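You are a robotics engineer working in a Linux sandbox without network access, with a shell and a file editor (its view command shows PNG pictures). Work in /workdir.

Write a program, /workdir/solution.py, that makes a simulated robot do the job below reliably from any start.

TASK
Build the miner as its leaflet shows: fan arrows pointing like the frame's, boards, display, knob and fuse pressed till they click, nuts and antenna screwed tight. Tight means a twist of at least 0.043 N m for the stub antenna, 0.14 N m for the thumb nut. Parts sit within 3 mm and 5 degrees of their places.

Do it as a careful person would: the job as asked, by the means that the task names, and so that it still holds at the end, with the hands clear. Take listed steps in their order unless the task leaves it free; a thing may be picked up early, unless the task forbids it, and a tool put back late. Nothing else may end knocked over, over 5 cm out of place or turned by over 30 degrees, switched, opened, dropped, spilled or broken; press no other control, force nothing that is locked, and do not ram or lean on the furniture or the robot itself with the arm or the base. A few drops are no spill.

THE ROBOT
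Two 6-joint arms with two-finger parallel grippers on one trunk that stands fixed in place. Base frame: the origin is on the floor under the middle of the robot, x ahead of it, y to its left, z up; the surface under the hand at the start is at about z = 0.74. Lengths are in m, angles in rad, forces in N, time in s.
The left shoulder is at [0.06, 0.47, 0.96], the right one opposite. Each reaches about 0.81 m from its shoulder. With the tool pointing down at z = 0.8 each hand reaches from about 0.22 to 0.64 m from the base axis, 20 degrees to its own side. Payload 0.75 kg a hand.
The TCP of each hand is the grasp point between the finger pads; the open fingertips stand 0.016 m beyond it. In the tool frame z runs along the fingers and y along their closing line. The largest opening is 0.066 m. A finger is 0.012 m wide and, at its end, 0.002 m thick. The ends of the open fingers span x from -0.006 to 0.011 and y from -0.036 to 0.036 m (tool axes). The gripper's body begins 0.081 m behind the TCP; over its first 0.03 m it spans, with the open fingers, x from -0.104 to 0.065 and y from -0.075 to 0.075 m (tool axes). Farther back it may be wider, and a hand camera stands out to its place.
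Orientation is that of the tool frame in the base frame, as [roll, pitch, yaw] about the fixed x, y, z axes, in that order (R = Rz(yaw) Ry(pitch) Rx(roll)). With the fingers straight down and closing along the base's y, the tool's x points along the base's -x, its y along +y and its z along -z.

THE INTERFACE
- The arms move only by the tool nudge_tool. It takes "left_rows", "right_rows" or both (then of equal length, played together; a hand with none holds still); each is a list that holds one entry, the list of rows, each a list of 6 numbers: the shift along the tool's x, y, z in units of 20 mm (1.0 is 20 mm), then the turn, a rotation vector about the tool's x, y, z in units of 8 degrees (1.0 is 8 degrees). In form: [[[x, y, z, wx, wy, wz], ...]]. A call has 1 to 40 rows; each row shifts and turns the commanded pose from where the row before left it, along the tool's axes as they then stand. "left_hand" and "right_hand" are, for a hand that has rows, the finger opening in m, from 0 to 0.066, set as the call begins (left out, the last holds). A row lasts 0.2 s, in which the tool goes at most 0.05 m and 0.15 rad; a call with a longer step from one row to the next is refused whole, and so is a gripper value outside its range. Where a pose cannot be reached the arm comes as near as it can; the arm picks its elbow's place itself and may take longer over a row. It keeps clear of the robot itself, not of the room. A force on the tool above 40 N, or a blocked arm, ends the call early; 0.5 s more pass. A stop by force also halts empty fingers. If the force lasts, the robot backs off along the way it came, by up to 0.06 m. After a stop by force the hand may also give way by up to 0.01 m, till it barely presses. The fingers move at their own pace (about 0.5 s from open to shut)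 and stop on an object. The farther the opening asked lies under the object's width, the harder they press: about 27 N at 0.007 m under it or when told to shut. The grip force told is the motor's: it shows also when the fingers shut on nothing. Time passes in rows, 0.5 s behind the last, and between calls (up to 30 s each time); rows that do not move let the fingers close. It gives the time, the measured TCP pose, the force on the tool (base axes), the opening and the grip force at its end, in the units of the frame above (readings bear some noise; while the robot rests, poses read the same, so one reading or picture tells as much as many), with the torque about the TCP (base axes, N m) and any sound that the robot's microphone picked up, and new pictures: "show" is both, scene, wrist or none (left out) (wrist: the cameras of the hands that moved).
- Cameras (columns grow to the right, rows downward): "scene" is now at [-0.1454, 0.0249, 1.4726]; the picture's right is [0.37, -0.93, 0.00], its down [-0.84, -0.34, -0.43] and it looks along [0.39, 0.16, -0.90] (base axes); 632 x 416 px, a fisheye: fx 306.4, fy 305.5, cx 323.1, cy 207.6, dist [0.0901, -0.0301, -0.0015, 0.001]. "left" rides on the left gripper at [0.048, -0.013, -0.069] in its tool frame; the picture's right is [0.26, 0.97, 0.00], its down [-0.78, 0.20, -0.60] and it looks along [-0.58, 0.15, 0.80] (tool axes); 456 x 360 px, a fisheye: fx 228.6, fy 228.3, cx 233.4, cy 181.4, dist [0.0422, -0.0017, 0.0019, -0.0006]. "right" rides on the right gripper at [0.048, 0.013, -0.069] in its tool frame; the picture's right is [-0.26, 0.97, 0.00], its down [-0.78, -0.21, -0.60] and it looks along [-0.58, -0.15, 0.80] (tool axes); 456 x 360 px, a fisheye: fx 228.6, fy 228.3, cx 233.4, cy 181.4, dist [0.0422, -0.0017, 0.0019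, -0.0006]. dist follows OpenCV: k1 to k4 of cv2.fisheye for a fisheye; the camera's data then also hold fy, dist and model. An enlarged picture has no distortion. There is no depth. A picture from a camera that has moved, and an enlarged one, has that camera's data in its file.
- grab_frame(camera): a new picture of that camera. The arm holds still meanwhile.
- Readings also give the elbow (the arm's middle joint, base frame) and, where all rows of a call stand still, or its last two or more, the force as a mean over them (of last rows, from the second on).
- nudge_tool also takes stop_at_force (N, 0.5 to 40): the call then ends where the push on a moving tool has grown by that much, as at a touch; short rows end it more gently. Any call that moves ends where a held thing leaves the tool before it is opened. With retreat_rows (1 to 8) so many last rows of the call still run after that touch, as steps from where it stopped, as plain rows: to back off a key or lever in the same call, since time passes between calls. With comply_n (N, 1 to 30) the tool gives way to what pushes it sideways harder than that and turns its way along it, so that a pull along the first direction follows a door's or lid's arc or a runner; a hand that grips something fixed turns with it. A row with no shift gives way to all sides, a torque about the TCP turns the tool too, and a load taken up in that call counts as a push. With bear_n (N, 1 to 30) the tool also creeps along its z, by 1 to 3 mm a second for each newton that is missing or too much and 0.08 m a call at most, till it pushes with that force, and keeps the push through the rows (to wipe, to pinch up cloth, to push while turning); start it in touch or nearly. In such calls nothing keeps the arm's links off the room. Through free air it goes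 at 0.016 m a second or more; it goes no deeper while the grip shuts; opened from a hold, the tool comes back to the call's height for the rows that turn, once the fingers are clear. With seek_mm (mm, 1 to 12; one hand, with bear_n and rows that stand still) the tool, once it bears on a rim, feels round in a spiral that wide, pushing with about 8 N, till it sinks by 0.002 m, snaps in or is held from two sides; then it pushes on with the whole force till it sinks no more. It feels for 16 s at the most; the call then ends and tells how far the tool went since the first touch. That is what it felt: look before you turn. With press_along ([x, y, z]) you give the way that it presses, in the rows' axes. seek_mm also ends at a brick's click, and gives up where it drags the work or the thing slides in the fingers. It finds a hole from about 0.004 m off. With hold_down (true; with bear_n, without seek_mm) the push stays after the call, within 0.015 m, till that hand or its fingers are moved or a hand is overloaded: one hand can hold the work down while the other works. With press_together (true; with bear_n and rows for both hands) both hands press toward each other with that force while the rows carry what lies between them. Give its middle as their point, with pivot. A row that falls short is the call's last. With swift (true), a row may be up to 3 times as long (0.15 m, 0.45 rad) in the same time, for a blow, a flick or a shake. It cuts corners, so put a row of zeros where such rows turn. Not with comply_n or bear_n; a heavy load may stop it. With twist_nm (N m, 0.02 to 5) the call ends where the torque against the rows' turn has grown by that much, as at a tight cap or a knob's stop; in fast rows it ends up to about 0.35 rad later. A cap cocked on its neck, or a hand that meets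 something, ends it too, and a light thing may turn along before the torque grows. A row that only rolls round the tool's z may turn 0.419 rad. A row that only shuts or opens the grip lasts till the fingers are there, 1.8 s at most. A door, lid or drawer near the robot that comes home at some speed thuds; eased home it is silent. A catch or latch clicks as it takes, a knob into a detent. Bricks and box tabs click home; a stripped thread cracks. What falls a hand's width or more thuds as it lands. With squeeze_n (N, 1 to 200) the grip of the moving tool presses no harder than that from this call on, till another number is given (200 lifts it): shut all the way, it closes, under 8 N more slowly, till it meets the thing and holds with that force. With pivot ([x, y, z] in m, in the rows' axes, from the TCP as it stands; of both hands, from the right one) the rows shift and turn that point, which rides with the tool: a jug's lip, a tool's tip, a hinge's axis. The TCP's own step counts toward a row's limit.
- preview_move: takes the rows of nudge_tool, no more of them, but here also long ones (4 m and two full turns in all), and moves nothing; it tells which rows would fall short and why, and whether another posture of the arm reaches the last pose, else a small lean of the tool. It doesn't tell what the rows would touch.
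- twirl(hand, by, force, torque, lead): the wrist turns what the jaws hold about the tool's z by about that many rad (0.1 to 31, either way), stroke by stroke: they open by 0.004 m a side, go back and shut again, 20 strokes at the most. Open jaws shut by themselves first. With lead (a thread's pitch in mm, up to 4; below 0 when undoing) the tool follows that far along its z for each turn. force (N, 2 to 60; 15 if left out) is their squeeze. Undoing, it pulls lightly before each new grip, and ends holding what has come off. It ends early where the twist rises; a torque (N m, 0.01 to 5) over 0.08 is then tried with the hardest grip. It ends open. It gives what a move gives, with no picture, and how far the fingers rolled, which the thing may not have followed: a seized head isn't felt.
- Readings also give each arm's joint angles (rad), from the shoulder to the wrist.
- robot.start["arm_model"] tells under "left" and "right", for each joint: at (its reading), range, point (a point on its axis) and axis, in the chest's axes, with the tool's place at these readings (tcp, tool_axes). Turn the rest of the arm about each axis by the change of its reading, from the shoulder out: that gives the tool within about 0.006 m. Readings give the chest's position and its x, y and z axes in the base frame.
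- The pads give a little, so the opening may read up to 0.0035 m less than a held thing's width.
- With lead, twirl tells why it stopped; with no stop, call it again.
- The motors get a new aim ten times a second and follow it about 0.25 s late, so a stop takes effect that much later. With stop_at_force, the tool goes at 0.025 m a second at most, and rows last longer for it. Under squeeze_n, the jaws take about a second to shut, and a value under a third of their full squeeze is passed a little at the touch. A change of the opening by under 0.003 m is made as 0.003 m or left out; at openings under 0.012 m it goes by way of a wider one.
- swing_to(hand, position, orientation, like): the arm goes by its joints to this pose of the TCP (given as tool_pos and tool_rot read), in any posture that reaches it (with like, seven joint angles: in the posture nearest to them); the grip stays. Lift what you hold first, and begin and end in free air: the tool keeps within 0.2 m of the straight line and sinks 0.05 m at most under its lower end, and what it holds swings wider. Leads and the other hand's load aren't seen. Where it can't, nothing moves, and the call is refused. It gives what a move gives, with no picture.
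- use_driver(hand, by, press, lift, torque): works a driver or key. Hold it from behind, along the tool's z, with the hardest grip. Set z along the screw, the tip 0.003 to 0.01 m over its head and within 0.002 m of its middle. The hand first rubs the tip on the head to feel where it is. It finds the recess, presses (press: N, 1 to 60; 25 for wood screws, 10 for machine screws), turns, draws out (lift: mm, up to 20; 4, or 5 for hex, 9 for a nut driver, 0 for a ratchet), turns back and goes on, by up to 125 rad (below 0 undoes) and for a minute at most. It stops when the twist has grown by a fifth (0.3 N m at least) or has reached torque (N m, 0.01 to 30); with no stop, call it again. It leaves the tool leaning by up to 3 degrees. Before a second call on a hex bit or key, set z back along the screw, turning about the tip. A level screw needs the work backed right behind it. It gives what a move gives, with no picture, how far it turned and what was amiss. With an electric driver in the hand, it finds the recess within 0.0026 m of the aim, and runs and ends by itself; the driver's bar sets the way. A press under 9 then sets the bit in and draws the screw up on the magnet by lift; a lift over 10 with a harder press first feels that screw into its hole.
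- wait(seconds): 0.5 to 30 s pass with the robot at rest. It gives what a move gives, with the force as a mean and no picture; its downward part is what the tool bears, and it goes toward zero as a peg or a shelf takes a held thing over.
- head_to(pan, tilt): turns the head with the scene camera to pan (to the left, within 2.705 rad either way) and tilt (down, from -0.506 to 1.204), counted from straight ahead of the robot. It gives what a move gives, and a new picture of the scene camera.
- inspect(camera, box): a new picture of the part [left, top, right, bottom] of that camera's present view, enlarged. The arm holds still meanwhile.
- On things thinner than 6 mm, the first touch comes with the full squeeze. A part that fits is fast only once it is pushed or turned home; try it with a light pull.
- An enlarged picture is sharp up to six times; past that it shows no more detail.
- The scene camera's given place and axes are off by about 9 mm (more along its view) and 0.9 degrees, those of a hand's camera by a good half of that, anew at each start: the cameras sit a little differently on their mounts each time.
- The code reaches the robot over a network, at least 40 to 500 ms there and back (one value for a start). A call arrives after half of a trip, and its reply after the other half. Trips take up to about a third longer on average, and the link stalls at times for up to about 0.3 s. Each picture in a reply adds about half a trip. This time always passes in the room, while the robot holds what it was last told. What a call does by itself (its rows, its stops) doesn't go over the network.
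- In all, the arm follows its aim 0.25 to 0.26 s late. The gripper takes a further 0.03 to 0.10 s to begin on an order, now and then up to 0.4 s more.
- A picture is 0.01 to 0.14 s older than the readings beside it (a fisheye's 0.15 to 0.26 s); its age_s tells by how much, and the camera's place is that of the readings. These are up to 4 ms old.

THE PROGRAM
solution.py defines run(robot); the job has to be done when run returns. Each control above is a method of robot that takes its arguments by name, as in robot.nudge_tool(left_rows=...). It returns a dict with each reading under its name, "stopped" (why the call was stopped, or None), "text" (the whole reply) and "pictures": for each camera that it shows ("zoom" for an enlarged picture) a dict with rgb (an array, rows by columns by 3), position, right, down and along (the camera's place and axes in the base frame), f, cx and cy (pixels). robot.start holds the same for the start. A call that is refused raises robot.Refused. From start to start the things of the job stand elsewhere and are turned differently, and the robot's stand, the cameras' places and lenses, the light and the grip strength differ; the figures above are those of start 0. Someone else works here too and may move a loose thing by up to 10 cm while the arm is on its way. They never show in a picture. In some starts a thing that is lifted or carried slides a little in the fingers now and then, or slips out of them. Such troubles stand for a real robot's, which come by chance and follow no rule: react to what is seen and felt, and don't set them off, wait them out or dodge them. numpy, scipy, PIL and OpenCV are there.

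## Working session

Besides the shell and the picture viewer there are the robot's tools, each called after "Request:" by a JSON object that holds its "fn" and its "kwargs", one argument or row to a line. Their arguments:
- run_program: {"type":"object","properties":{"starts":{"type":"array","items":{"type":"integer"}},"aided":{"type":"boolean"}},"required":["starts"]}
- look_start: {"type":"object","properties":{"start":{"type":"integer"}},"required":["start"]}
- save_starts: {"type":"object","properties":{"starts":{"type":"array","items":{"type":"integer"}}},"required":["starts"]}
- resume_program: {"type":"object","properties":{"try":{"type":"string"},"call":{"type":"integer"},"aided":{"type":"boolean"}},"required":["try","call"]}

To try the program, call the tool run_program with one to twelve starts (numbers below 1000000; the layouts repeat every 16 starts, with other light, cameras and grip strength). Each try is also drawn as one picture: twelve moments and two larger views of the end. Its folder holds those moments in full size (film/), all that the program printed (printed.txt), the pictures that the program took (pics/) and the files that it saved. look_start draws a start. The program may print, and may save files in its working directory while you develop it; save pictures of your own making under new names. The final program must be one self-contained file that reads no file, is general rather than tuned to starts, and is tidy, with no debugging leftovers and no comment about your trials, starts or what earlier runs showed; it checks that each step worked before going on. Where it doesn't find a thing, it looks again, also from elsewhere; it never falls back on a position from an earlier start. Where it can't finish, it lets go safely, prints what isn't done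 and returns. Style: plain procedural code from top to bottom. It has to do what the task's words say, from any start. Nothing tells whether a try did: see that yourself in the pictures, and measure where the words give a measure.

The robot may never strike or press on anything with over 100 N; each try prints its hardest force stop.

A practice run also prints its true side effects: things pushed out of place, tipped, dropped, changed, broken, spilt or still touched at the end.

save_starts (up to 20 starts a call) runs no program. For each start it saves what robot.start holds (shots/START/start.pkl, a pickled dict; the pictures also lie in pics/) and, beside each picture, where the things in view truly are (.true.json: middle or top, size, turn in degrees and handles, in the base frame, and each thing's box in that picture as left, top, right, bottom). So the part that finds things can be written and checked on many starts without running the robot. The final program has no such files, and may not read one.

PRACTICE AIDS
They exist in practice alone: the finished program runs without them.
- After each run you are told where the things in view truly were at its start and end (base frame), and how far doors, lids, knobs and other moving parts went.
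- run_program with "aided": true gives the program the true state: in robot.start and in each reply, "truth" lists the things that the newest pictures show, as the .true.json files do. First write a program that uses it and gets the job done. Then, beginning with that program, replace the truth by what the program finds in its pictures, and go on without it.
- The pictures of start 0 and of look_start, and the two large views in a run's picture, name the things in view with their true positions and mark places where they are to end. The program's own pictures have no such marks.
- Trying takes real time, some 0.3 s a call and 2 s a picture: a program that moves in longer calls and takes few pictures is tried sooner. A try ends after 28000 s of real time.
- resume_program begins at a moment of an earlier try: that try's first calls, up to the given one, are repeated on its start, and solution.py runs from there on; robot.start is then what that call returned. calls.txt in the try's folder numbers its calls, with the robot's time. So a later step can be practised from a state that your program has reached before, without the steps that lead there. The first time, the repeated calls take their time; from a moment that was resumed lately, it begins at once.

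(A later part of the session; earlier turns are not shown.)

```bash
cd /workdir; cat src/52_kinds.py src/72_choose.py
```

```text
# ---------------------------------------------------------------- how each part is held and where it belongs

LEANS = (0, -10, 10, -20, 20, -30, 30, -38, 38, -46, 46)


def grasps(width, x, y, z, closings, leans=LEANS, ahead=0.0, lying=pose(), fine=True):
    """Grasps with the fingertips over (x, y) and their lowest corner at the height z of a part at the pose `lying`.

    Those that are not `fine` serve only to move it on the table."""
    return [(inv(lying) @ at(x, y, z + 5 * abs(np.sin(lean * DEG)), pointing_down(yaw * DEG, lean * DEG))
             @ at(ahead) @ inv(FINGERTIPS), width, fine) for yaw in closings for lean in leans]


def kind(name, m, holds, turns=1, base=None, seats=(), depth=0, pins=((0, 0, 0),), drop=0, rests=(pose(),), falls=(), push=0,
         twist=0, run=0, pitch=0.8):
    """A sort of part, which looks the same after each of `turns` even turns and is set down at the poses `rests`.

    It goes to the `seats` on its `base`, where its `pins` enter `depth` millimetres higher up. There it is let go
    `drop` millimetres short, or it needs a push or a twist. `falls` are the poses it may topple into, with their grasps."""
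    holds = holds + [hold for lying, *grasp in falls for hold in grasps(*grasp, lying=lying, fine=False)]
    poses, widths, fine = map(np.array, zip(*holds))
    return Record(name=name, model=m, dots=dotted(m, 6), grasps=poses, widths=widths, fine=fine, base=base,
                  seats=np.array(seats), turns=at(R=rz(np.arange(turns) * 2 * np.pi / turns)), depth=depth,
                  pins=np.array(pins) * MM, drop=drop, rests=rests, falls=tuple(fall[0] for fall in falls), push=push,
                  twist=twist, run=run, pitch=pitch)


def on_side(y, z, angle=90):
    return at(0, y, z, rx(angle * DEG))


ALONG_X, ALONG_Y = (90, -90), (0, 180)
FUSE_FLAT, DISPLAY_AT_REST = on_side(12.5, 2.5), on_side(0, -2.1, 21.3)
FAN_ROLLS = [at(z=30, R=rx(a * DEG)) @ at(z=-30) for a in (0, 90, -90, 180)]
KINDS = {k.name: k for k in (
    kind("frame", FRAME, grasps(7.6, 0, 0, 9, ALONG_Y, LEANS[:5])),
    kind("fan", FAN, grasps(20, 0, 0, 45, ALONG_X), 1, "frame", [at(a * 66.55, 0, 14) for a in BOTH], 70,
         ((0, -30, 0), (0, 30, 0)), drop=1,
         falls=[(at(-a * 30, 0, 10, ry(a * 90 * DEG)), 60, 0, 0, 5, ALONG_X + ALONG_Y) for a in BOTH]
         + [(rolled, 20, 0, 0, 45, ALONG_X) for rolled in FAN_ROLLS[1:]]),
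    kind("fan guard", GUARD, grasps(2.5, 0, 0, 59, (0,), LEANS[:7]), 2, "frame",
         [at(a * 80.7, 0, 14, rz(90 * DEG)) for a in BOTH], 70, ((-32, 0, 0), (32, 0, 0)), drop=4, rests=(),
         falls=[(on_side(34.5, 1.25), 65, 0, 0, 0.3, ALONG_X)]),
    kind("hash board", BOARD, grasps(1.7, -11, 0, 51, ALONG_Y, LEANS[:5]), 1, "frame", [at(0, y, 10.5) for y in (0, 22, -22)], 36.4,
         ((-51, 0, 7), (51, 0, 7)), rests=(), push=34,
         falls=[(on_side(35.2, 10.9), 56.4, 17, 0, 5, ALONG_Y), (on_side(-35.2, 1.9, -88), 56.4, 17, 0, 0.5, ALONG_Y)]),
    kind("bus bar", BAR, grasps(12, 0, 0, 1.5, (0,)) + grasps(60, 0, 0, 1.5, (90,), fine=False), 2, "frame",
         [at(a * 30, 0, 74.8, rz(90 * DEG)) for a in BOTH], 7.7, ((-22, 0, 0), (22, 0, 0)),
         falls=[(on_side(4, 6), 8, a * 23, 0, 3, ALONG_Y) for a in BOTH]),
    kind("side panel", PANEL, grasps(3.2, 0, 0, 63, (0,), LEANS[:9]), 2, "frame", [at(0, a * 39.5, 6.2) for a in BOTH], 77.8,
         ((-60, 0, 0), (60, 0, 0)), drop=2, rests=()),
    kind("deck", DECK, grasps(7.6, 0, 30, 14, ALONG_Y), 1, "frame", [at(0, 0, 84)], 8.4, ((-70, -38, 0), (70, 38, 0))),
    kind("thumb nut", NUT, grasps(19.8, 0, 0, 5.5, (0,), ahead=1.5), 18, "deck", [at(a * 70, a * 38, 2) for a in BOTH], 6.4,
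         twist=0.14, run=36),
    kind("control board", CONTROL, grasps(6, -10, 6, 2.6, ALONG_Y, LEANS[:7]) + grasps(16.4, -10, 6, 2.6, ALONG_X, fine=False)
         + grasps(6, -10, 6, 2.6, ALONG_Y, LEANS[7:], fine=False), 1, "deck", [at(-6, -16, 8.4)], 4.1,
         ((-28, 16, 0), (28, -16, 0)), push=30),
    kind("display", DISPLAY, grasps(36, 0, 3, 4.5, ALONG_X) + grasps(20, 0, -2.8, 1.5, ALONG_Y, lying=DISPLAY_AT_REST, fine=False),
         1, "control board", [at(-10, 0, 3.2)], 5.6, ((-6, 6, 0), (6, 6, 0)), rests=(DISPLAY_AT_REST,), push=30,
         falls=[(on_side(0, 12, 180), 20, 0, 0, 1.5, ALONG_Y)]),
    kind("knob", KNOB, grasps(15.8, 0, 0, 3, (0,), ahead=1), 18, "control board", [at(20, 2, 8)], 9.1, push=30),
    kind("antenna", ANTENNA, grasps(12.6, 0, 0, 11, (0,), ahead=1.5), 18, "deck", [at(-64, 24, 5)], 5.3, twist=0.043, run=18,
         falls=[(on_side(20, 6.4), 12.6, 0, 3, 2, ALONG_X)]),
    kind("fuse", FUSE, grasps(5, 0, 0, 10.5, (0,), LEANS[:5]) + grasps(19.1, 0, 0, 10.5, (90,), LEANS[:5])
         + grasps(19.1, 0, -0.5, 0.9, ALONG_X, lying=FUSE_FLAT) + grasps(18.7, 0, 3, 0.7, ALONG_Y, lying=FUSE_FLAT, fine=False),
         2, "deck", [at(59, -22, 5.5)], 6.5, ((-7, 0, 0), (7, 0, 0)), rests=(FUSE_FLAT,), push=30))}

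# ---------------------------------------------------------------- choosing hand, grasp and place

FERRY_COST, NO_PLAN = 5.0, Record(cost=np.inf, action=None)
CELL, CORNER = 2 * MM, np.array([0.0, -0.8])


def strain(arm, T):
    """How awkward it is to hold the tool at the poses T; infinite where the arm cannot."""
    q = posture(arm, T)
    lean, spare = np.arccos(np.clip(-T[..., 2, 2], -1, 1)), leeway(arm, q)
    cost = (lean / (25 * DEG)) ** 2 + (np.maximum(0.95 - q[..., 2], 0) / 0.33) ** 2 + (np.maximum(0.2 - spare, 0) / 0.15) ** 2
    return np.where(spare > 0.02, cost, np.inf)


def least_opening(width):
    return np.clip(width + 7, 13, 66)


def hold_costs(arm, k, places, above, scene=None, usable=True):
    """The cost of each grasp (columns) of a part at each place (rows) and `above` it, with its room in the scene."""
    cost = np.full((len(places), len(k.grasps)), np.inf)
    for g in np.flatnonzero(usable & ((places[:, 2, :3] @ k.grasps[:, :3, 2].T).min(0) < -0.4)):
        T = places @ k.grasps[g]
        cost[:, g] = strain(arm, np.array([T, raised(T, above)])).max(0)
    for width in np.unique(k.widths) if scene is not None else ():
        i, g = np.nonzero(np.isfinite(cost) & (k.widths == width))
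        if len(i):
            room = hand_room(arm, places[i] @ k.grasps[g], least_opening(width), scene)
            cost[i, g] += np.where(room > 0.1 * MM, (np.maximum(3 * MM - room, 0) / (3 * MM)) ** 2, np.inf)
    return cost + 2.0 * ~k.fine


def clearance(thing):
    """How high over its grasp the hand has to be for the fingertips to pass over a thing."""
    return (thing.model.high[2] - (thing.kind.grasps[0] @ FINGERTIPS)[2, 3]) / MM + 20


SKEWS = np.array([0, 18, -18, 36, -36]) * DEG


def starts(thing):
    """The turns in which a thing can be taken. A small one may also be taken askew, as it swings round between the fingers."""
    k = thing.kind
    if thing.rack or len(k.turns) > 2 or norm(k.model.high - k.model.low) > 0.1:
        return k.turns
    pivots = (thing.T @ k.turns @ k.grasps[0] @ FINGERTIPS)[:, :3, 3]
    return np.concatenate([inv(thing.T) @ pose(pivots, rz(a)) @ pose(-pivots) @ thing.T @ k.turns for a in SKEWS])


def failures(arm, k):
    """How often each grasp has failed. They count against it, so that a new try goes differently."""
    return np.array([arm.failed[k.name, g] for g in range(len(k.grasps))])


def pick_costs(job, arm, thing, scene=None):
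    """The cost of each grasp (columns) of a thing in each of its starts (rows)."""
    k = thing.kind
    if thing.state == "held":
        return np.where((np.arange(len(k.grasps)) == arm.grasp) & (arm.held is thing), 0, np.inf)[None]
    scene = obstacles(job, [thing]) if scene is None else scene
    costs = hold_costs(arm, k, thing.T @ starts(thing), clearance(thing), scene)
    skews = np.abs(SKEWS[np.arange(len(costs)) // len(k.turns), None])
    costs += np.where((skews > 0) & (k.widths > 12), np.inf, skews / (5 * DEG))
    return costs + 2 * failures(arm, k)


def seat_costs(arm, k, seats, scene=None):
    """The cost of each grasp (last axis) in each turn of a part on each of the seats."""
    places = raised(seats[:, None] @ k.turns, k.drop)
    usable = k.fine & ((k.twist == 0) | (k.grasps[:, 2, 2] < -0.999))
    cost = hold_costs(arm, k, places.reshape(-1, 4, 4), k.depth + 14, scene, usable).reshape(len(seats), len(k.turns), -1)
    if k.twist and len(k.turns) > 2:
        cost += np.abs(STROKE - arm.side * posture(arm, places[:, :, None] @ k.grasps)[..., 5]) / 2
    return cost


def free_seats(job, k):
    taken = [t.place for t in fitted(job, k.name)]
    return [n for n in range(len(k.seats)) if n not in taken]


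def seat_options(job, arm, thing):
    k = thing.kind
    seats = fitted(job, k.base)[0].T @ k.seats[free_seats(job, k)]
    return seat_costs(arm, k, seats, obstacles(job, [thing])) + failures(arm, k)


def easiest_pick(job, thing):
    costs = np.array([pick_costs(job, arm, thing) for arm in job.arms])
    arm, start, g = np.unravel_index(costs.argmin(), costs.shape)
    if np.isinf(costs.min()):
        raise Trouble("no hand can take the %s" % thing.name)
    return Record(thing=thing, arm=job.arms[arm], grasp=g, start=starts(thing)[start])


def direct_plan(job, thing):
    """The easiest way to take a thing to a seat in one go."""
    plans = []
    for arm in job.arms:
        picks, seats = pick_costs(job, arm, thing), seat_options(job, arm, thing)
        g = (picks.min(0) + 1.5 * seats.min((0, 1))).argmin()
        place, turned = np.unravel_index(seats[..., g].argmin(), seats.shape[:2])
        plans.append(Record(thing=thing, arm=arm, grasp=g, cost=picks[:, g].min() + 1.5 * seats[..., g].min(),
                            start=starts(thing)[picks[:, g].argmin()], action=fit_part,
                            place=free_seats(job, thing.kind)[place], turned=thing.kind.turns[turned]))
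    return cheapest(plans)


def table_map(scene):
    """How far each cell of the table is from the things of a scene."""
    free = np.ones((500, 800), np.uint8)
    for m, T in scene:
        cells = np.round((apply(T, m.outline)[:, :2] - CORNER) / CELL).astype(np.int32)
        cv2.fillConvexPoly(free, cv2.convexHull(cells[:, ::-1].copy()), 0)
    return cv2.distanceTransform(free, cv2.DIST_L2, 5) * CELL


def footprint_room(table, m, places):
    sides = [np.linspace(a, b, int((b - a) / (12 * MM)) + 2) for a, b in zip(m.low, m.high)]
    points = np.array(np.meshgrid(sides[0], sides[1], sides[2][[0, -1]])).reshape(3, -1).T
    cells = np.round((carried(places, points)[..., :2] - CORNER) / CELL).astype(int)
    return table[tuple(np.moveaxis(np.clip(cells, 0, np.array(table.shape) - 1), -1, 0))].min(-1)


def table_spots(xs, ys, turns):
    x, y, yaw = (a.ravel() for a in np.meshgrid(xs, ys, np.arange(turns) * 2 * np.pi / turns))
    return pose(np.c_[x, y, np.full(len(x), TABLE)], rz(yaw))


@lru_cache(None)
def off_table(side, name, level):
    """Which grasps of a part keep the hand off the table. `level` is that row of the part's pose which gives heights."""
    hands = (hand_dots(side, round(least_opening(width))) for width in KINDS[name].widths)
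    return np.array([(apply(G, dots) @ level[:3] + level[3] - extra).min() > TABLE + 0.1 * MM
                     for G, (dots, extra) in zip(KINDS[name].grasps, hands)])


def spot_costs(arm, thing, spots, scene=None, usable=True):
    """The cost of each grasp (columns) of a thing on each spot (rows) of the table, which is taken as bare without a scene."""
    usable = usable & off_table(arm.side, thing.name, tuple(spots[0, 2].round(5)))
    return hold_costs(arm, thing.kind, spots, clearance(thing), scene, usable)


def crowding(room):
    return (np.maximum(55 * MM - room, 0) / (25 * MM)) ** 2


def ferry_plan(job, thing, spots, later, reserved=()):
    """The easiest way to set a thing down on one of the spots; later(spots, scene) is what each will cost afterwards."""
    scene = obstacles(job, [thing]) + list(reserved)
    room, on_deck = footprint_room(table_map(scene), thing.model, spots), spots[:, 2, 3] > DECK_TOP - 5 * MM
    awkward = np.where(on_deck, 7, crowding(room)) + 2 * norm(spots[:, :2, 3] - thing.T[:2, 3])
    spots, awkward = spots[on_deck | (room > 14 * MM)], awkward[on_deck | (room > 14 * MM)]
    picks = [(arm, pick_costs(job, arm, thing)) for arm in job.arms]
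    picks = [(arm, costs) for arm, costs in picks if np.isfinite(costs).any() and len(spots)]
    options, extra = [], later(spots, None) + awkward if picks else 0
    for arm, costs in picks:
        both = costs.min(0) + spot_costs(arm, thing, spots, None, np.isfinite(costs.min(0)))
        options += [(least, n, arm, costs) for n, least in enumerate(both.min(1) + extra)]
    best = NO_PLAN
    for count, (least, n, arm, costs) in enumerate(sorted(options, key=lambda o: o[0])):
        if least >= best.cost - 0.3 or count > (3000 if best is NO_PLAN else 150):
            break
        cost = costs.min(0) + spot_costs(arm, thing, spots[n:n + 1], scene, np.isfinite(costs.min(0)))[0] + awkward[n]
        cost += later(spots[n:n + 1], scene) if cost.min() < best.cost else 0
        if cost.min() < best.cost:
            g = cost.argmin()
            best = Record(thing=thing, arm=arm, grasp=g, start=starts(thing)[costs[:, g].argmin()], cost=cost[g],
                          action=set_down, spot=spots[n])
    return best


def resting_spots(rest):
    return table_spots(np.arange(0.25, 0.58, 0.025), np.arange(-0.45, 0.46, 0.03), 12) @ rest


def staging_spots(job, k):
    """Where a part may wait for a new grasp: on the table, or, if it is small, on one of two bare places of the deck."""
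    small = (k.model.high - k.model.low)[:2].max() < 21 * MM
    on_deck = [deck.T @ at(x, y, 2, rz(np.arange(24) * 15 * DEG)) @ k.rests[0]
               for deck in fitted(job, "deck") if small for x, y in ((-58, -6), (50, 8))]
    return np.concatenate([resting_spots(k.rests[0]), *on_deck])


def some_turns(k):
    return k.turns[::max(len(k.turns) // 6, 1)]


def onward_costs(job, thing, seats):
    """Tells what it costs to take a thing from a spot onward, given the cost of each grasp there for each arm."""
    return lambda spots, scene: np.min([(spot_costs(arm, thing, spots @ turned, scene, np.isfinite(seat)) + 1.5 * seat).min(1)
                                        for arm, seat in zip(job.arms, seats) for turned in some_turns(thing.kind)], axis=0)


def aside_plan(job, thing, reserved=()):
    """The easiest way to put a thing where it is handy and in nobody's way, if need be lying as it fell."""
    plan = NO_PLAN
    for rest in thing.kind.rests + thing.kind.falls:
        if plan is NO_PLAN:
            plan = ferry_plan(job, thing, resting_spots(rest), onward_costs(job, thing, (0, 0)), reserved)
    return plan


def passing_room(mover, hold, width, still, its_hold, its_width):
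    """The room that a hand has, on its way to or from a hold on a part, beside the other hand that holds the part."""
    body = [(hand_model(still.side, round(its_width)), its_hold)]
    ways = ((width, 0), (least_opening(width + 5), 0), (least_opening(width + 5), 12), (least_opening(width + 5), 28))
    return min((distances(apply(hold @ at(z=-back), dots), body) - extra).min()
               for dots, extra, back in [(*hand_dots(mover.side, round(opening)), back) for opening, back in ways])


def meeting_costs(arm, T, back):
    """The cost of each tool pose in mid air, to which the hand has to come from its own side and from `back` behind it."""
    cost, facing = np.full(len(T), np.inf), (arm.side * T[:, 1, 2] < -0.1) & (T[:, 2, 2] < 0.2)
    cost[facing] = np.maximum(strain(arm, T[facing]), strain(arm, T[facing] @ at(z=-back)))
    return cost


def handover_plan(job, thing, giver):
    """The easiest way for a hand to pass a thing to the other one, so that this holds it as its seat needs."""
    k, taker, scene = thing.kind, other(job, giver), obstacles(job, [thing])
    picks, seats = pick_costs(job, giver, thing), seat_options(job, taker, thing).min((0, 1))
    places = np.array(np.meshgrid((0.36, 0.46), (-0.12, 0, 0.12), (0.92, 1.0, 1.08))).reshape(3, -1).T
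    meetings = pose(np.repeat(places, 1500, axis=0), Rotation.random(1500 * len(places), random_state=0).as_matrix())
    risk = 10 * (meetings[:, 2, 3] - 0.92) + crowding(footprint_room(table_map(scene), KNOB, meetings)) / 2
    meetings = meetings @ pose(-k.model.middle)
    gives = [(g, meeting_costs(giver, meetings @ k.grasps[g], 40) + picks[:, g].min() + risk)
             for g in np.flatnonzero(np.isfinite(picks.min(0)))]
    takes = [(h, turned, meeting_costs(taker, meetings @ turned @ k.grasps[h], clearance(thing) + 30) + 1.5 * seats[h])
             for h in np.flatnonzero(np.isfinite(seats)) for turned in some_turns(k) if gives]
    best = NO_PLAN
    for (g, give), (h, turned, take) in sorted(product(gives, takes), key=lambda pair: (pair[0][-1] + pair[1][-1]).min()):
        if (give + take).min() >= best.cost:
            break
        holds = (giver, k.grasps[g], k.widths[g]), (taker, turned @ k.grasps[h], k.widths[h])
        room = min(passing_room(*holds[0], *holds[1]), passing_room(*holds[1], *holds[0]))
        order = np.argsort(give + take)[:30 * (room > 1.5 * MM)]
        cost = (give + take)[order] + (max(12 * MM - room, 0) / (3 * MM)) ** 2
        if len(order) and cost[0] < best.cost:
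            cost[np.any([hand_room(arm, meetings[order] @ hold, 66, scene) < 25 * MM for arm, hold, _ in holds], axis=0)] = np.inf
            if cost.min() < best.cost:
                best = Record(thing=thing, arm=giver, grasp=g, start=starts(thing)[picks[:, g].argmin()], cost=cost.min(),
                              action=hand_over, meeting=meetings[order[cost.argmin()]], turned=turned, next_grasp=h)
                best.room = room  #D
    return best


def shove_plan(job, thing):
    """The easiest way to push a thing over the table, with shut fingers, to where there is more room round it."""
    scene, dots, best = obstacles(job, [thing]), apply(thing.T, thing.kind.dots), NO_PLAN
    table, later = table_map(scene), onward_costs(job, thing, (0, 0))
    yaw, lean = (a.ravel() for a in np.meshgrid(np.arange(0, 360, 15) * DEG, np.array(LEANS) * DEG))
    for way in rz(np.arange(0, 360, 15) * DEG)[:, :, 0]:
        steps = np.arange(0, 71, 10)[:, None] * MM * way
        room = footprint_room(table, thing.model, shifted(thing.T, steps))
        if room.min() < min(room[0] - 2 * MM, 10 * MM):
            continue
        behind = dots.mean(0) + (((dots - dots.mean(0)) @ way).min() - 10 * MM) * way
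        T = raised(pose((*behind[:2], TABLE), pointing_down(yaw, lean)), 1 + 5 * np.abs(np.sin(lean))) @ inv(FINGERTIPS)
        outcome = min(later(shifted(thing.T, steps[-2:-1]), scene)[0], 12) + 3 * crowding(room[-2])
        for arm in job.arms:
            cost = outcome + np.max([strain(arm, at_once) for at_once in (raised(T, 40), T, shifted(T, steps[-1]))], axis=0)
            for i in np.argsort(cost)[:np.sum(cost < best.cost)]:
                down = hand_room(arm, raised(T[i], np.array([2, 12, 25, 40])), 0, obstacles(job)).min()
                if down > 2 * MM and hand_room(arm, raised(shifted(T[i], steps), 2), 0, scene).min() > 2 * MM:
                    best = Record(thing=thing, arm=arm, cost=cost[i], action=shove, behind=T[i], shift=steps[-1])
                    break
    return best


def cheapest(plans):
    return min(plans, key=lambda plan: plan.cost, default=NO_PLAN)


def best_plan(job, things):
    """The easiest next move toward fitting one of these things: straight to a seat, to a handier spot, or to the other hand."""
    plan = cheapest(direct_plan(job, thing) for thing in things)
    for thing in [t for t in things if t.kind.rests and plan.cost > FERRY_COST]:
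        seats = [seat_options(job, arm, thing).min((0, 1)) + FERRY_COST / 1.5 for arm in job.arms]
        plan = cheapest([plan, ferry_plan(job, thing, staging_spots(job, thing.kind), onward_costs(job, thing, seats))])
    if np.isinf(plan.cost):
        plan = cheapest(handover_plan(job, thing, arm) for thing in things if thing.kind.falls for arm in job.arms)
    return plan


def seats_on_frame(k):
    return k.seats if k.base == "frame" else seats_on_frame(KINDS[k.base])[0] @ k.seats


def work_costs(job, places):
    """How hard the whole job would be with the frame at each of these places."""
    total = np.zeros(len(places))
    for k in list(KINDS.values())[1:]:
        seats = (places[:, None] @ seats_on_frame(k)).reshape(-1, 4, 4)
        plain = Record(**{**vars(k), "turns": k.turns[:2]})
        costs = 1.5 * np.stack([seat_costs(arm, plain, seats).min(1).reshape(len(places), len(k.seats), -1) for arm in job.arms], 2)
        picks = [np.array([pick_costs(job, arm, t, []).min(0) for arm in job.arms]) for t in job.things if t.kind is k]
        picks += [np.array([[FERRY_COST], [0.0]])] * (len(k.seats) - len(picks))
        each = [(costs + (np.minimum(p, p.min() + FERRY_COST + 1) if k.rests else p)).min((2, 3)) for p in picks]
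        total += np.min([sum(np.minimum(e[:, n], 100) for e, n in zip(each, order))
                         for order in permutations(range(len(k.seats)))], axis=0)
    return total


MINER = model([box(BLACK, -85, 85, -48, 48, 0, 100), box(BLACK, -38, 34, -36, 34, 100, 115), box(BLACK, -71, -57, 17, 31, 100, 146)])


def can_take(job, thing, scene, ways=1):
    return sum(np.isfinite(pick_costs(job, arm, thing, scene)).sum() for arm in job.arms) >= ways


def work_place(job, frame):
    """Where the frame is best built on, and the loose parts that have to be moved first. Its own place is the first in line."""
    parts = [t for t in job.things if t is not frame and t.kind and t.kind.rests]
    fixed = obstacles(job, parts + [frame])
    places = table_spots(np.arange(0.26, 0.47, 0.02), np.arange(-0.08, 0.17, 0.02), 24)
    places = np.r_[frame.T[None], places[footprint_room(table_map(fixed), FRAME, places) > 20 * MM]]
    room = footprint_room(table_map(fixed), FRAME, places)
    near = np.array([footprint_room(table_map([(t.model, t.T)]), FRAME, places) < 30 * MM for t in parts]).reshape(-1, len(places))
    near[:, 0] = False
    picks = [pick_costs(job, arm, frame).min(0) for arm in job.arms]
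    least = work_costs(job, places) + (np.maximum(45 * MM - room, 0) / (15 * MM)) ** 2 + 4 * near.sum(0)
    least[1:] += 3 + np.min([(p + spot_costs(arm, frame, places[1:])).min(1) for arm, p in zip(job.arms, picks)], axis=0)
    best, handy = NO_PLAN, [can_take(job, t, fixed) for t in parts]
    for n in np.argsort(least)[:60]:
        if least[n] >= best.cost:
            break
        if n and np.isinf([p + spot_costs(arm, frame, places[n:n + 1], fixed) for arm, p in zip(job.arms, picks)]).all():
            continue
        first = [t for t, flags, free in zip(parts, near, handy)
                 if flags[n] or (free and not can_take(job, t, fixed + [(MINER, places[n])], 2))]
        stuck = [t for t in first if not can_take(job, t, fixed + [(FRAME, frame.T)])]
        cost = least[n] + 4 * (len(first) - near[:, n].sum()) + 50 * len(stuck)
        if cost < best.cost:
            best = Record(cost=cost, T=places[n], new=n > 0, first=first)
    log('work place', best.T[:2, 3], heading(best.T) / DEG, best.cost, 'stay', least[0], [t.name for t in best.first])  #D
    return best
```

```bash
cd /workdir; grep -n "cp_0712\|0712_held" runs/074_start126/log.txt; awk '/0712_held/{f=1} f{print; n++} n>75{exit}' runs/074_start126/log.txt | cut -c1-200; sed -n 745,762p runs/074_start126/calls.txt | cut -c1-250
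```

```text
576:[ 941] checkpoint 0712_held call 712
[ 941] checkpoint 0712_held call 712
[ 943]     locate 0 [-0.46 -0.09 -0.23  0.02  0.    0.  ] r:0.71/466/w1.0
[ 943]     nut off home [-0.04  0.32  3.7 ]
[ 954]     turned 6.9 0.06 18.4 [0.8 0.3 3.9]
[ 958]     turned 8.7 0.04 18.4 [-0.8 -4.3  2.4]
[ 961]     turned 10.5 0.01 18.599999999999998 [2.  2.3 3.8]
[ 963]     locate 0 [-0.69  0.74 -0.31  0.03 -0.   -0.  ] r:0.69/473/w1.0
[ 963]     nut off home [ 0.35 -0.39  2.93]
[ 971]     arrive 0 0.7 0.6
[ 976]     turned 12.3 0.06 18.8 [ 0.9 -1.5 -1.8]
[ 979]     turned 14.1 0.03 18.8 [ 0.2 -2.5 -0.1]
[ 982]     turned 15.9 0.06 18.8 [2.3 2.  0.2]
[ 984]     locate 0 [-0.4   2.53 -0.26  0.03  0.    0.01] r:0.71/477/w1.0
[ 984]     nut off home [ 1.79 -2.8   2.29]
[ 991]     arrive 0 0.9 0.8
[ 996]     turned 17.7 0.06 18.599999999999998 [2.  0.5 0.4]
[ 999]     turned 19.5 0.06 18.4 [ 0.3 -5.3  0. ]
[1002]     turned 21.3 0.07 18.4 [ 2.   1.8 -0.4]
[1004]     locate 0 [-0.39  3.01 -0.24  0.03  0.01 -0.01] r:0.69/479/w1.0
[1004]     nut off home [ 2.35 -2.28  1.63]
[1012]     arrive 0 0.5 0.6
[1018]     turned 23.1 0.06 18.4 [-1.9 -4.9  1.4]
[1022]     turned 24.9 0.05 18.4 [2.6 1.6 7. ]
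[1026]     turned 26.7 0.07 18.4 [ 1.6  0.5 -1.8]
[1029]     locate 0 [-1.07  0.5  -0.21  0.04  0.   -0.01] r:0.70/473/w1.0
[1029]     nut off home [ 2.16 -2.17  0.97]
[1041]     turned 28.5 -0.02 18.8 [ 1.4 -2.7  3.4]
[1044]     turned 30.3 0.04 18.8 [-0.1 -2.3  3.1]
[1048]     turned 32.1 0.05 18.8 [ 1.3 -1.1  0.2]
[1050]     locate 0 [-0.74  0.07 -0.26  0.03 -0.   -0.01] r:0.71/470/w1.0
[1050]     nut off home [ 3.1  -3.47  0.23]
[1060]     arrive 0 7.9 5.7
[1063]     arrive 1 7.7 5.8
[1065]     arrive 2 7.7 5.0
[1068]     arrive 3 8.1 4.8
[1070]     arrive 4 8.0 5.8
[1073]     arrive 5 7.7 2.6
[1075]     arrive 6 7.7 2.9
[1078]     arrive 7 7.7 2.9
[1080]     arrive 8 7.7 2.9
[1083]     arrive 9 7.7 2.3
[1089]     locate 0 [ -2.75 -12.61  -0.26   0.02  -0.01   0.01] r:0.45/199/w1.0 s:0.72/91/w1.0
[1089]     nut off home [  9.61 -18.39   0.23]
[1093]     arrive 0 -5.6 2.1
[1095]     arrive 1 -1.5 0.4
[1098]     arrive 2 -0.8 0.1
[1105]     turned 34.0 0.08 18.4 [ 0.5 -6.7  3. ]
[1108]     locate 0 [-0.7  -0.02 -0.31 -0.02 -0.    0.01] r:0.60/462/w1.0
[1108]     nut off home [ 7.88 -9.2  -0.05]
[1113]     arrive 0 8.0 4.9
[1115]     arrive 1 7.8 4.5
[1118]     arrive 2 7.8 4.1
[1120]     arrive 3 7.8 4.0
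[1123]     arrive 4 5.3 2.7
[1125]     arrive 5 -5.5 1.5
[1127]     arrive 6 -5.1 2.3
[1129]     arrive 7 -3.9 1.6
[1132]     arrive 8 -2.8 1.6
[1134]     arrive 9 -1.1 0.7
[1138]     locate 0 [ 0.02  0.1   0.02 -0.   -0.    0.  ] r:0.07/432/w1.0 s:0.02/71/w1.0
[1142]     locate 0 [-0.4  -0.03  0.16 -0.   -0.   -0.  ] r:0.18/420/w0.9 s:0.03/94/w1.0
[1142] TROUBLE the thumb nut is not on its thread
[1142] checkpoint 0819_trouble call 819
[1160]   group board rack [-3.03  1.38  0.12 -0.1  -0.05  0.13] 0.6830612005870929
[1160]   group panel rack [-5.15  0.94  0.29  0.05  0.2   0.96] 0.7002396964827833
[1160]   group frame [  7.06 -14.02   0.67  -0.01  -0.03  -9.34] 0.7310276846654769
[1162]    niche thumb nut [-0.63 -0.47 -1.11  0.09  0.47  0.  ] 0.82 95
[1162]   survey lacking [] scenery 3 strange 0 blind 28
[1164] PLAN fit_part thumb nut right {'grasp': np.int64(0)} cost 0.2 [ 0.38 -0.01] []
[1170]     locate 0 [-0.12 -0.8   0.44  0.05 -0.09  0.13] r:0.52/578/w1.0
[1170]     locate 0 [ 0.05  0.01  0.13  0.04 -0.08  0.  ] r:0.52/579/w1.0
[1171]     arrive 0 1.9 1.8
[1172]     arrive 1 0.5 0.7
[1172]     descend 0 -0.6 1.1
[1174]   gripped thumb nut 18.6 of 19.8 32.9 [ 0.06 -1.    0.55  0.25 -0.15  0.14]
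[1184]   watch [0.37 0.81 0.46] 0.2199999999997799 3.109293204080787
745 1345.5 s swing_to
746 1347.7 s swing_to
747 1348.8 s nudge_tool
748 1348.9 s inspect
749 1353.8 s swing_to
750 1355.1 s nudge_tool
751 1357.2 s swing_to
752 1359.3 s swing_to
753 1361.4 s swing_to
754 1362.6 s nudge_tool
755 1362.7 s inspect
756 1367.6 s swing_to
757 1368.4 s swing_to
758 1369.2 s swing_to
759 1370.0 s swing_to
760 1370.8 s swing_to
761 1371.7 s swing_to
762 1372.5 s swing_to
```

```bash
cd /workdir; cat src/65_plan.py | sed -n 1,176p; grep -n "NUT\b\|^NUT\|^DECK\|^HOLDER\|^FUSE\|^ANTENNA" -A3 src/30_models.py | head -50
```

```text
# ---------------------------------------------------------------- keeping clear

STAND = model([box(DARK, -300, 185, -700, 700, 700, 835)])
LINK = model([box(DARK, -30, 330, -32, 32, -32, 32)])
FAR = 50 * MM


@lru_cache(None)
def hand_dots(side, opening):
    """Points on a hand, and the extra room that each of them needs."""
    solids = hand_model(side, opening).solids
    tips, rest = dotted(model(solids[:12]), 5), dotted(model(solids[12:]), 18)
    return np.vstack([tips, rest]), np.r_[np.clip(-0.08 * tips[:, 2], 0, 4 * MM), np.full(len(rest), 7 * MM)]


def distances(points, obstacles):
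    """How far each point is from the nearest obstacle, up to FAR."""
    flat = points.reshape(-1, 3)
    nearest = np.full(len(flat), FAR)
    for m, T in obstacles:
        corners = apply(T, m.outline)
        i = np.flatnonzero(((flat > corners.min(0) - FAR) & (flat < corners.max(0) + FAR)).all(1))
        local = apply(inv(T), flat[i])
        for centre, half in zip(m.centres, m.halves) if len(i) else ():
            d = np.abs(local - centre) - half
            nearest[i] = np.minimum(nearest[i], norm(np.maximum(d, 0)) + np.minimum(d.max(1), 0))
    return nearest.reshape(points.shape[:-1])


def arm_bodies(arm, q):
    elbow, wrist, _ = linkage(arm.side, q)
    d, T = wrist - elbow, true_tool(arm, q)
    bodies = [(hand_model(arm.side, round(arm.opening)), T),
              (LINK, pose(elbow, rz(np.arctan2(d[1], d[0])) @ ry(-np.arcsin(d[2] / FOREARM))))]
    return bodies + ([(arm.held.model, T @ arm.grip)] if arm.held else [])


def known_things(job, skip=()):
    return [(t.model, t.T) for t in job.things if t.state != "held" and not any(t is s for s in skip)]


def obstacles(job, skip=()):
    return [(STAND, pose())] + job.scenery + known_things(job, skip)


def hand_room(arm, T, opening, things):
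    """The room that is left round the hand at each of the tool poses T."""
    dots, extra = hand_dots(arm.side, round(opening))
    points = carried(T, dots)
    return (np.minimum(distances(points, things), points[..., 2] - TABLE) - extra).min(-1)


def room_between(arm, q, opening, bodies):
    """The room, scaled to compare with other rooms, that an arm in each of the postures q leaves to the other arm's bodies."""
    elbow, wrist, _ = linkage(arm.side, q)
    dots, extra = hand_dots(arm.side, round(opening))
    hand = (distances(carried(true_tool(arm, q), dots[::3]), bodies) - extra[::3]).min(-1)
    return np.minimum(3 * (hand - 25 * MM), 10 * (distances(np.linspace(elbow, wrist, 7, axis=-2), bodies).min(-1) - 37 * MM))


def rooms(job, arm, q, opening=None, busy=()):
    """The room round the hand, the forearm and the load (rows) in each of the postures q; the other arm may also go to `busy`."""
    T, things, second = true_tool(arm, q), obstacles(job), other(job, arm)
    neighbour = [body for p in (second.q, *busy) for body in arm_bodies(second, p)]
    elbow, wrist, _ = linkage(arm.side, q)
    opening = arm.opening if opening is None else opening
    room = [hand_room(arm, T, opening, things), room_between(arm, q, opening, neighbour),
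            10 * (distances(np.linspace(elbow, wrist, 7, axis=-2), things).min(-1) - 37 * MM)]
    if arm.held:
        points = carried(T @ arm.grip, arm.held.kind.dots)
        room += [np.minimum(distances(points, things), points[..., 2] - TABLE).min(-1), distances(points, neighbour).min(-1)]
    return np.array(room)


def arm_room(job, arm, q, opening=None, busy=()):
    return rooms(job, arm, q, opening, busy).min(0)


def route(arm, goal, rise, lift, pace):
    """Postures from the arm's present one to `goal`, in an arc that raises the tool by `rise` and the shoulder by `lift`."""
    t = np.linspace(0, 1, 200)[:, None]
    across = np.clip((t - 0.15) / 0.7, 0, 1) if rise or lift else t
    path = arm.goal + (3 - 2 * across) * across ** 2 * (goal - arm.goal)
    arc = np.sin(np.minimum(4 * np.minimum(t, 1 - t), 1) * np.pi / 2)
    higher = path + wrap(posture(arm, shifted(true_tool(arm, path), rise * MM * arc * UP)) - path)
    path = np.clip(higher, np.minimum(path, LOWEST_JOINTS + 0.06), np.maximum(path, HIGHEST_JOINTS - 0.06))
    path[:, 1:2] -= lift * arc
    T = tool_at(arm.side, path)
    steps = gap(T[:-1], T[1:])
    rows = np.r_[0, np.cumsum(np.maximum(norm(steps[:, :3]) / 0.025, norm(steps[:, 3:]) / 0.08) / pace + 1e-9)]
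    marks = eased(int(rows[-1]) + 2) * rows[-1]
    return np.array([np.interp(marks, rows, joint) for joint in path.T]).T


def passes(job, arm, goal, pace=1.4, narrowly=True, **options):
    """Goes to a posture if there is a way there through free air. Tells whether there was."""
    if not arm.sure:
        glide(job, arm, arm.goal)
    if np.abs(goal - arm.goal).max() < 1e-3 and not options:
        return True
    opening = max(arm.opening, options.get("opening", 0))
    ends, tried = np.array([arm.goal, goal]), []
    at_ends = rooms(job, arm, ends, opening)[..., None] - 2 * MM
    for rise, lift in ((0, 0), (35, 0), (0, 0.12), (70, 0), (40, 0.15), (110, 0), (0, 0.3), (80, 0.2), (40, 0.4), (120, 0.35)):
        path = route(arm, goal, rise, lift, pace)
        steps = np.r_[path, (path[1:] + path[:-1]) / 2]
        away = norm(tool_at(arm.side, steps)[:, :3, 3] - tool_at(arm.side, ends)[:, None, :3, 3])
        room = rooms(job, arm, steps, opening)
        wanted = np.minimum(20 * MM, (at_ends + np.maximum(away - 40 * MM, 0) / 4).min(1))
        if (room >= wanted).all():
            break
        tried.append(((room - np.minimum(wanted - 2 * MM, 8 * MM)).min(), path))
    else:
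        spare, path = max(tried, key=lambda t: t[0])
        if spare < 0 or not narrowly:
            return False
    follow(job, arm, path, **options)
    return True


def travel(job, arm, goal, **options):
    """Goes to a posture, after parking the other arm if the way is not wide open."""
    if not passes(job, arm, goal, narrowly=False, **options):
        passes(job, other(job, arm), PARKED)
        if not passes(job, arm, goal, **options):
            raise Trouble("there is no free way for the %s arm" % arm.name)


def make_way(job, arm, postures):
    """Parks the other arm if it stands near any of these postures."""
    second = other(job, arm)
    if room_between(arm, np.array(postures), 66, arm_bodies(second, second.q)).min() < 20 * MM and not passes(job, second, PARKED):
        raise Trouble("the %s arm cannot make way" % second.name)


PARKED = np.array([-0.4, -0.41, 1.86, 0.0, 1.7, -0.4])


# ---------------------------------------------------------------- places to look from

def viewpoints(arm, target, ranges):
    """Free postures in which the hand's camera sees `target` past the fingers, and the camera's places."""
    yaw, lean, aside, away = (a.ravel() for a in np.meshgrid(
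        np.arange(0, 360, 20) * DEG, np.arange(-45, 31, 15) * DEG, np.array([-20, 0, 20]) * DEG, ranges))
    R = pointing_down(yaw, lean) @ rx(aside)
    camera = moved(arm.eye.mount, arm.eye.error)[:3, 3]
    T = pose(target - (R @ (camera + away[:, None] * unit(np.array([-0.3, 0.08 * arm.side, 0.95])))[..., None])[..., 0], R)
    q = posture(arm, T)
    good = (leeway(arm, q) > 0.03) & (T[:, 0, 3] > 0.22) & (T[:, 2, 3] > TABLE + 0.04)
    return q[good], carried(T[good], camera[None])[:, 0]


def watch(job, arm, points, busy, slope=30, ranges=(0.17, 0.22, 0.28, 0.36)):
    """Brings a hand's camera to where it looks down on some points, while the other arm works in the postures `busy`."""
    target, second = points.mean(0), other(job, arm)
    postures, places = viewpoints(arm, target, ranges)
    d, behind = unit(places - target), unit((eye_pose(job.head)[:3, 3] - target) * (1, 1, 0))
    cost = (((np.arcsin(d[:, 2]) - slope * DEG) / (15 * DEG)) ** 2 + 1.5 * (d @ behind) ** 2 + 10 * norm(places - target)
            + 0.3 * norm(postures - arm.goal))
    order = np.argsort(cost)[:250]
    sight = unit(places[order, None] - points)[:, :, None] * np.geomspace(8 * MM, 0.16, 12)[:, None] + points[:, None]
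    blocked = (distances(sight, obstacles(job) + arm_bodies(second, busy[0])) < 0).any(-1).mean(-1)
    order = order[np.argsort(cost[order] + 4 * blocked)]
    for k in range(0, len(order), 25):
        for i in order[k:k + 25][arm_room(job, arm, postures[order[k:k + 25]], busy=busy) > 22 * MM][:2]:
            log('  watch', d[i], norm(places[i] - target), cost[i])  #D
            if passes(job, arm, postures[i], calm=True):
                return
    passes(job, arm, PARKED)


def park(job):
    for arm in sorted(job.arms, key=lambda a: -tool(a)[2, 3]):
        travel(job, arm, PARKED, **({} if arm.held else {"opening": 66}))


107:DECK = deck_model()
108:NUT = model([lathe(GOLD, 0, 0, [(0, 5), (4, 5)]), lathe(GOLD, 0, 0, [(4, 9.9), (13, 9.9)], n=24), spot(DARK, 0, 0, 13, 2.75)])
109-CONTROL = model([prism(RED, rounded(32, 20, 2), 0, 1.6), box(STEEL, 14, 26, -4, 8, 1.6, 7),
110-                 lathe(STEEL, 20, 2, [(7, 2.9), (15.7, 2.9), (17.1, 1.85)])]
111-                + [spot(GREY, x, y, 1.6, 1.7) for x, y in BOARD_HOLES]
--
116:ANTENNA = model([lathe(BRASS, 0, 0, [(0, 6.4), (8, 6.4)], n=16),
117-                 lathe(BLACK, 0, 0, [(8, 6.3), (26, 6.3), (53.7, 4.3), (56, 2.9)], n=16)])
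118:FUSE = model([box(YELLOW, -9.55, 9.55, -2.5, 2.5, 6.4, 18.7)] + [box(SILVER, a * 2.15, a * 7.5, -0.4, 0.4, 0, 6.4) for a in BOTH])
119-
120-
121-def rack_model(length, width, height, slots):
--
133:HOLDER = model([box(ORANGE, -30, 30, -50, 50, 0, 3)] + fuse_socket(ORANGE, 0, 30, 3, 12)
134-               + display_socket(ORANGE, ORANGE, 0, -34, 3, 11.3, ((-12, 13), (12, 13))))
135-
136-
--
142:DECK_CRADLE, CONTROL_CRADLE = cradle_model(60, 28), cradle_model(22, 11)
143-
```

```bash
cd /workdir; cat src/68_stock.py; grep -h "arrive [2-9]" runs/07[1-4]*/log.txt | awk '{k=$(NF-2); o=$(NF-1); a=$NF; if (o>2.5|| o<-2.5 || a>3) print k,o,a}' | sort | uniq -c | head -40
```

```text
# ---------------------------------------------------------------- keeping track of what lies where

def new_thing(name, T):
    k = KINDS.get(name)
    return Record(name=name, kind=k, model=(k or LOOKS[name]).model, T=on_table(k, T) if k else T, state="loose",
                  on_frame=pose(), rack=None, place=0, refits=0, tumbled=False)


DECK_TOP = TABLE + 86 * MM


def on_table(k, T):
    """The pose in which a thing seen at T rests on the bare table or deck, or T itself if it lies on something else."""
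    for rest, turned, level in product(k.rests + k.falls, k.turns[:2], (TABLE, DECK_TOP)):
        upright = T @ inv(rest @ turned)
        if tilt(upright) < 3 * DEG and abs(upright[2, 3] - level) < 4 * MM:
            return pose((*upright[:2, 3], level), rz(heading(upright))) @ rest @ turned
    return T


def loose(job, name):
    return [t for t in job.things if t.name == name and t.state == "loose"]


def fitted(job, name):
    return [t for t in job.things if t.name == name and t.state == "fitted"]


def racked(job, rack):
    """The parts that stand in a rack, or in the frame."""
    return [t for t in job.things if t.rack is rack]


def miner(job):
    return [t for frame in fitted(job, "frame") for t in [frame] + racked(job, frame)]


def lacking(job, name):
    """How many things of a sort have not been found."""
    return (LOOKS[name].count if name in LOOKS else len(KINDS[name].seats)) - sum(t.name == name for t in job.things)


def forget(job, thing):
    job.things = [t for t in job.things if t is not thing]


def lose(job, thing):
    forget(job, thing)
    job.lost.append(thing.name)


def in_view(job, skip=()):
    return [(STAND, pose())] + hands(job) + known_things(job, skip)


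def look_for(job, name):
    """How to find a thing. One that has been lost may also have toppled."""
    return FALLEN_LOOKS.get(name, LOOKS.get(name)) if name in job.lost else LOOKS.get(name)


def check_known(job, shot):
    """Follows the loose things that have shifted a little, and forgets those that have gone."""
    for thing in [t for t in job.things if t.state == "loose" and look_for(job, t.name) and not t.rack]:
        look, known = look_for(job, thing.name), in_view(job, [thing])
        found = judged(shot, look, slid(shot, look, thing.T, 12, known)[1], known)
        shift = norm(pixels(shot, apply(found.T, look.model.outline)) - pixels(shot, apply(thing.T, look.model.outline))).mean()
        if found.mark > look.enough and shift * shot.grain > 5 and look.sweep > 1:
            thing.T = new_thing(thing.name, found.T).T
        elif found.mark > look.enough and shift * shot.grain > 5:
            thing.T = pose((*found.T[:2, 3], thing.T[2, 3]), thing.T[:3, :3])
        elif found.mark < 0.6 * look.enough and likeness(shot, look.model, thing.T, known)[1] > 0.6:
            log('  gone', thing.name, found.mark)  #D
            forget(job, thing)


def move_group(group, T):
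    """Takes over a new pose of the first of some things that stand together on the table."""
    change = pose((*T[:2, 3], 0), rz(heading(T) - heading(group[0].T))) @ pose((*-group[0].T[:2, 3], 0))
    for thing in group:
        thing.T = change @ thing.T


def check_group(job, shot, group):
    """Follows things that stand together, as the miner's or a rack's do, if they have been pushed elsewhere."""
    origin, known = group[0].T, in_view(job, group)
    look = looks_of("", model([s for t in group for s in placed(t.model, inv(origin) @ t.T)]), "", 0, 0, (0, 0, 0), 120, enough=0.42)
    found = judged(shot, look, slid(shot, look, origin, 12, known)[1], known)
    if found.mark < look.enough:
        found = max(found, best_pose(shot, look, pixels(shot, origin[:3, 3]), known), key=lambda f: f.mark)
    log('  group', group[0].name, mmdeg(gap(origin, found.T)), found.mark)  #D
    if found.mark > 0.3 and norm(apply(found.T, look.model.outline) - apply(origin, look.model.outline)).max() > 6 * MM:
        move_group(group, found.T)
        job.doubt = 10


def racks(job):
    return [t for t in job.things if t.state == "fixed"]


def niches(job, k):
    """The empty places in the racks and in the miner that a part of this sort can drop into, each with its rack."""
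    places = [(rack.T @ T, rack) for rack in racks(job) for name, T in RACKED[rack.name][1] if name == k.name]
    places += [(raised(base.T @ seat, 3 * bool(k.push or k.twist)), miner(job)[0]) for base in fitted(job, k.base) for seat in k.seats]
    return [(T, rack) for T, rack in places if all(norm((t.T - T)[:3, 3]) > 8 * MM for t in job.things if t.kind is k)]


def check_niches(job, shot, k):
    for T, rack in niches(job, k):
        found = fit(k.model, T, spread(2, 1.5), shot, 5, in_view(job))
        log('   niche', k.name, mmdeg(gap(T, found.T)), round(found.score, 2), found.count)  #D
        if lacking(job, k.name) and found.score > 0.45 and found.count > 60 and norm((found.T - T)[:3, 3]) < 6 * MM:
            job.things.append(new_thing(k.name, T))
            job.things[-1].rack = rack


def add_missing(job, shot):
    for k in KINDS.values():
        if k.base and lacking(job, k.name) and (k.name in job.lost or not k.rests):
            check_niches(job, shot, k)
    for name in dict.fromkeys([*LOOKS, *job.lost]):
        look = look_for(job, name)
        for T in search(shot, look, in_view(job), lacking(job, name)) if look and lacking(job, name) else ():
            job.things.append(new_thing(name, T))
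            job.things[-1].tumbled = name in job.lost
            if name in RACKED:
                unpack(job, job.things[-1])


def unpack(job, rack):
    """Takes a rack apart into itself and the parts that stand in it."""
    rack.model, parts = RACKED[rack.name]
    rack.T, rack.state = pose((*rack.T[:2, 3], TABLE), rz(heading(rack.T))), "fixed"
    for name, T in parts:
        job.things.append(new_thing(name, rack.T @ T))
        job.things[-1].rack = rack


def walls(outline, leaflet):
    """Tall boxes behind those sides of an outline that face the robot. The leaflet leans back; stacked cartons may jut out."""
    boxes = []
    for a, b in zip(outline, np.roll(outline, -1, axis=0)):
        length, along = norm(b - a) / MM, unit(b - a)
        if length > 30 and along[1] < -0.6:
            boxes.append((model([box(WHITE, 0, length, 0 if leaflet else -8, 120, 0, 280)]),
                          pose((*a, TABLE), rz(np.arctan2(along[1], along[0])) @ rx(-18 * DEG * leaflet))))
    return boxes


def map_the_rest(job, shot):
    """Puts boxes round whatever else stands on the mat, and notes the places that the picture does not make clear."""
    places = np.moveaxis(np.mgrid[0.2:0.84:0.004, -0.66:0.66:0.004, TABLE:TABLE + 0.5][..., 0], 0, -1)
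    uv = pixels(shot, places).astype(np.float32)
    mat, red, hidden = (cv2.remap(mask.astype(np.uint8), uv, None, cv2.INTER_NEAREST)
                        for mask in (shot.shades == 0, shot.shades == SHADES.index("red"), cover(shot, in_view(job))))
    table = cv2.fillConvexPoly(np.zeros_like(mat), cv2.convexHull(cv2.findNonZero(cv2.erode(mat, np.ones((5, 5))))), 1)
    strange = cv2.morphologyEx(table & ~mat & ~hidden & 1, cv2.MORPH_OPEN, np.ones((3, 3)))
    job.scenery, job.strange = [], []
    for contour in cv2.findContours(strange, cv2.RETR_EXTERNAL, cv2.CHAIN_APPROX_SIMPLE)[0]:
        points = places[contour[:, 0, 1], contour[:, 0, 0], :2].astype(np.float32)
        if points[:, 0].max() > 0.78:
            leaflet = cv2.mean(red, cv2.drawContours(np.zeros_like(red), [contour], 0, 1, -1))[0] < 0.1
            job.scenery += walls(cv2.approxPolyDP(cv2.convexHull(points), 0.008, True)[:, 0], leaflet)
        else:
            (x, y), (length, width), angle = cv2.minAreaRect(points / np.float32(MM))
            job.scenery.append((model([box(WHITE, -length / 2, length / 2, -width / 2, width / 2, 0, 12)]), at(x, y, TABLE / MM, rz(angle * DEG))))
            job.strange.append((x * MM, y * MM, TABLE))
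    blind = raised(pose(places[::5, ::5][(table & hidden)[::5, ::5] > 0]), 8)[:, :3, 3]
    job.blind = blind[(distances(blind, obstacles(job)) > 8 * MM) & (np.abs(blind[:, 0] - 0.5) < 0.25)]


def survey(job):
    """Parks the arms and brings the list of things up to date by the head's camera."""
    park(job)
    shot = sort_colours(panorama(job))
    groups = [[rack] + racked(job, rack) for rack in racks(job)]
    for group in filter(None, groups + [miner(job)]):
        check_group(job, shot, group)
    check_known(job, shot)
    add_missing(job, shot)
    map_the_rest(job, shot)
    job.surveyed = True
    log_survey(job, shot)  #D


def look_around(job, name):
    """Looks with the hands' cameras where the head sees badly, till no thing of this sort is lacking."""
    likely = job.strange + [apply(T, KINDS[name].model.middle) for T, _ in (niches(job, KINDS[name]) if name in KINDS else ())]
    places = np.array([*np.repeat(np.reshape(likely, (-1, 3)), 20, axis=0), *job.blind])
    while len(places) and lacking(job, name):
        near = norm(places[:, None] - places) < 0.1
        near = near[near.sum(1).argmax()]
        points, places = np.unique(places[near], axis=0), places[~near]
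        arm = job.arms[int(points[:, 1].mean() < 0)]
        watch(job, arm, points[::len(points) // 8 + 1], [other(job, arm).q], 70, (0.22, 0.27, 0.33))
        shot = shoot(job, arm.eye, points, 70)
        if shot:
            add_missing(job, sort_colours(shot))
            log_survey(job, shot)  #D



def shows_arrow(job, eye, fan, T):
    """Whether a camera sees the dark arrow on top of a fan that is taken to be at T; None if it cannot see that side."""
    side = np.moveaxis(np.mgrid[-6:7, -9:10, 60:61], 0, -1)[:, :, 0] * MM
    facing = unit(eye_pose(eye)[:3, 3] - apply(T, side[6, 9])) @ T[:3, 2] > 0.25
    shot = shoot(job, eye, apply(T, FAN.outline)) if facing else None
    if shot is None:
        return None
    known = in_view(job, [fan])
    T = fit(FAN, T, spread(3, 2), shot, 8, known).T
    uv = np.clip(pixels(shot, apply(T, side)), 0, shot.size - 1)
    if (cast([(FAN, T), *known], shot, uv.reshape(-1, 2))[2] != 0).mean() > 0.2:
        return None
    light = shot.rgb[uv[..., 1].astype(int), uv[..., 0].astype(int)].mean((0, 2))
    log('  arrow?', eye.name, T[:3, 2], light.round()); show('arrow', shot, [(FAN, T)])  #D
    return light[6:13].min() < 0.75 * min(light[:3].mean(), light[-3:].mean())


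def find_arrow(job, fan):
    """Finds out on which of its four sides a fan that has tumbled has its arrow."""
    arm, unseen = job.arms[int(fan.T[1, 3] < 0)], []
    for T in sorted(fan.T @ FAN_ROLLS, key=lambda T: T[:3, 2] @ (1, 0, -2)):
        shown = shows_arrow(job, job.head, fan, T)
        if shown is None and T[2, 2] > -0.5:
            watch(job, arm, apply(T, np.array([(0, y, 56) for y in (-8, 0, 8)]) * MM), [other(job, arm).q], 40)
            shown = shows_arrow(job, arm.eye, fan, T)
        if shown:
            unseen = [T]
            break
        unseen += [T] * (shown is None)
    fan.T, fan.tumbled = (unseen or [fan.T])[-1], False

      1 2 11.1 6.4
      1 2 2.3 4.5
      1 2 3.5 2.0
      1 2 4.1 1.3
      1 2 45.5 22.7
      1 2 5.5 0.4
      1 2 5.6 0.9
      1 2 5.8 0.1
      2 2 5.8 1.1
      1 2 5.9 0.8
      1 2 5.9 4.0
      1 2 6.0 0.6
      1 2 6.0 1.1
      1 2 6.1 0.2
      1 2 6.1 1.2
      1 2 6.1 1.7
      1 2 6.2 0.1
      1 2 6.2 0.4
      1 2 6.2 0.7
      1 2 6.2 1.7
      1 2 6.3 0.5
      1 2 6.9 1.6
      1 2 69.1 60.3
      1 2 7.0 1.1
      1 2 7.3 2.3
      1 2 7.4 2.5
      1 2 7.7 5.0
      1 2 7.8 4.1
      1 2 9.2 3.1
      1 3 11.9 4.5
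      1 3 3.6 2.0
      1 3 4.0 2.6
      1 3 4.2 1.5
      1 3 44.9 24.5
      1 3 5.6 0.4
      1 3 5.7 3.7
      1 3 5.9 0.4
      1 3 5.9 1.0
      1 3 6.0 0.2
      1 3 6.0 0.3
```

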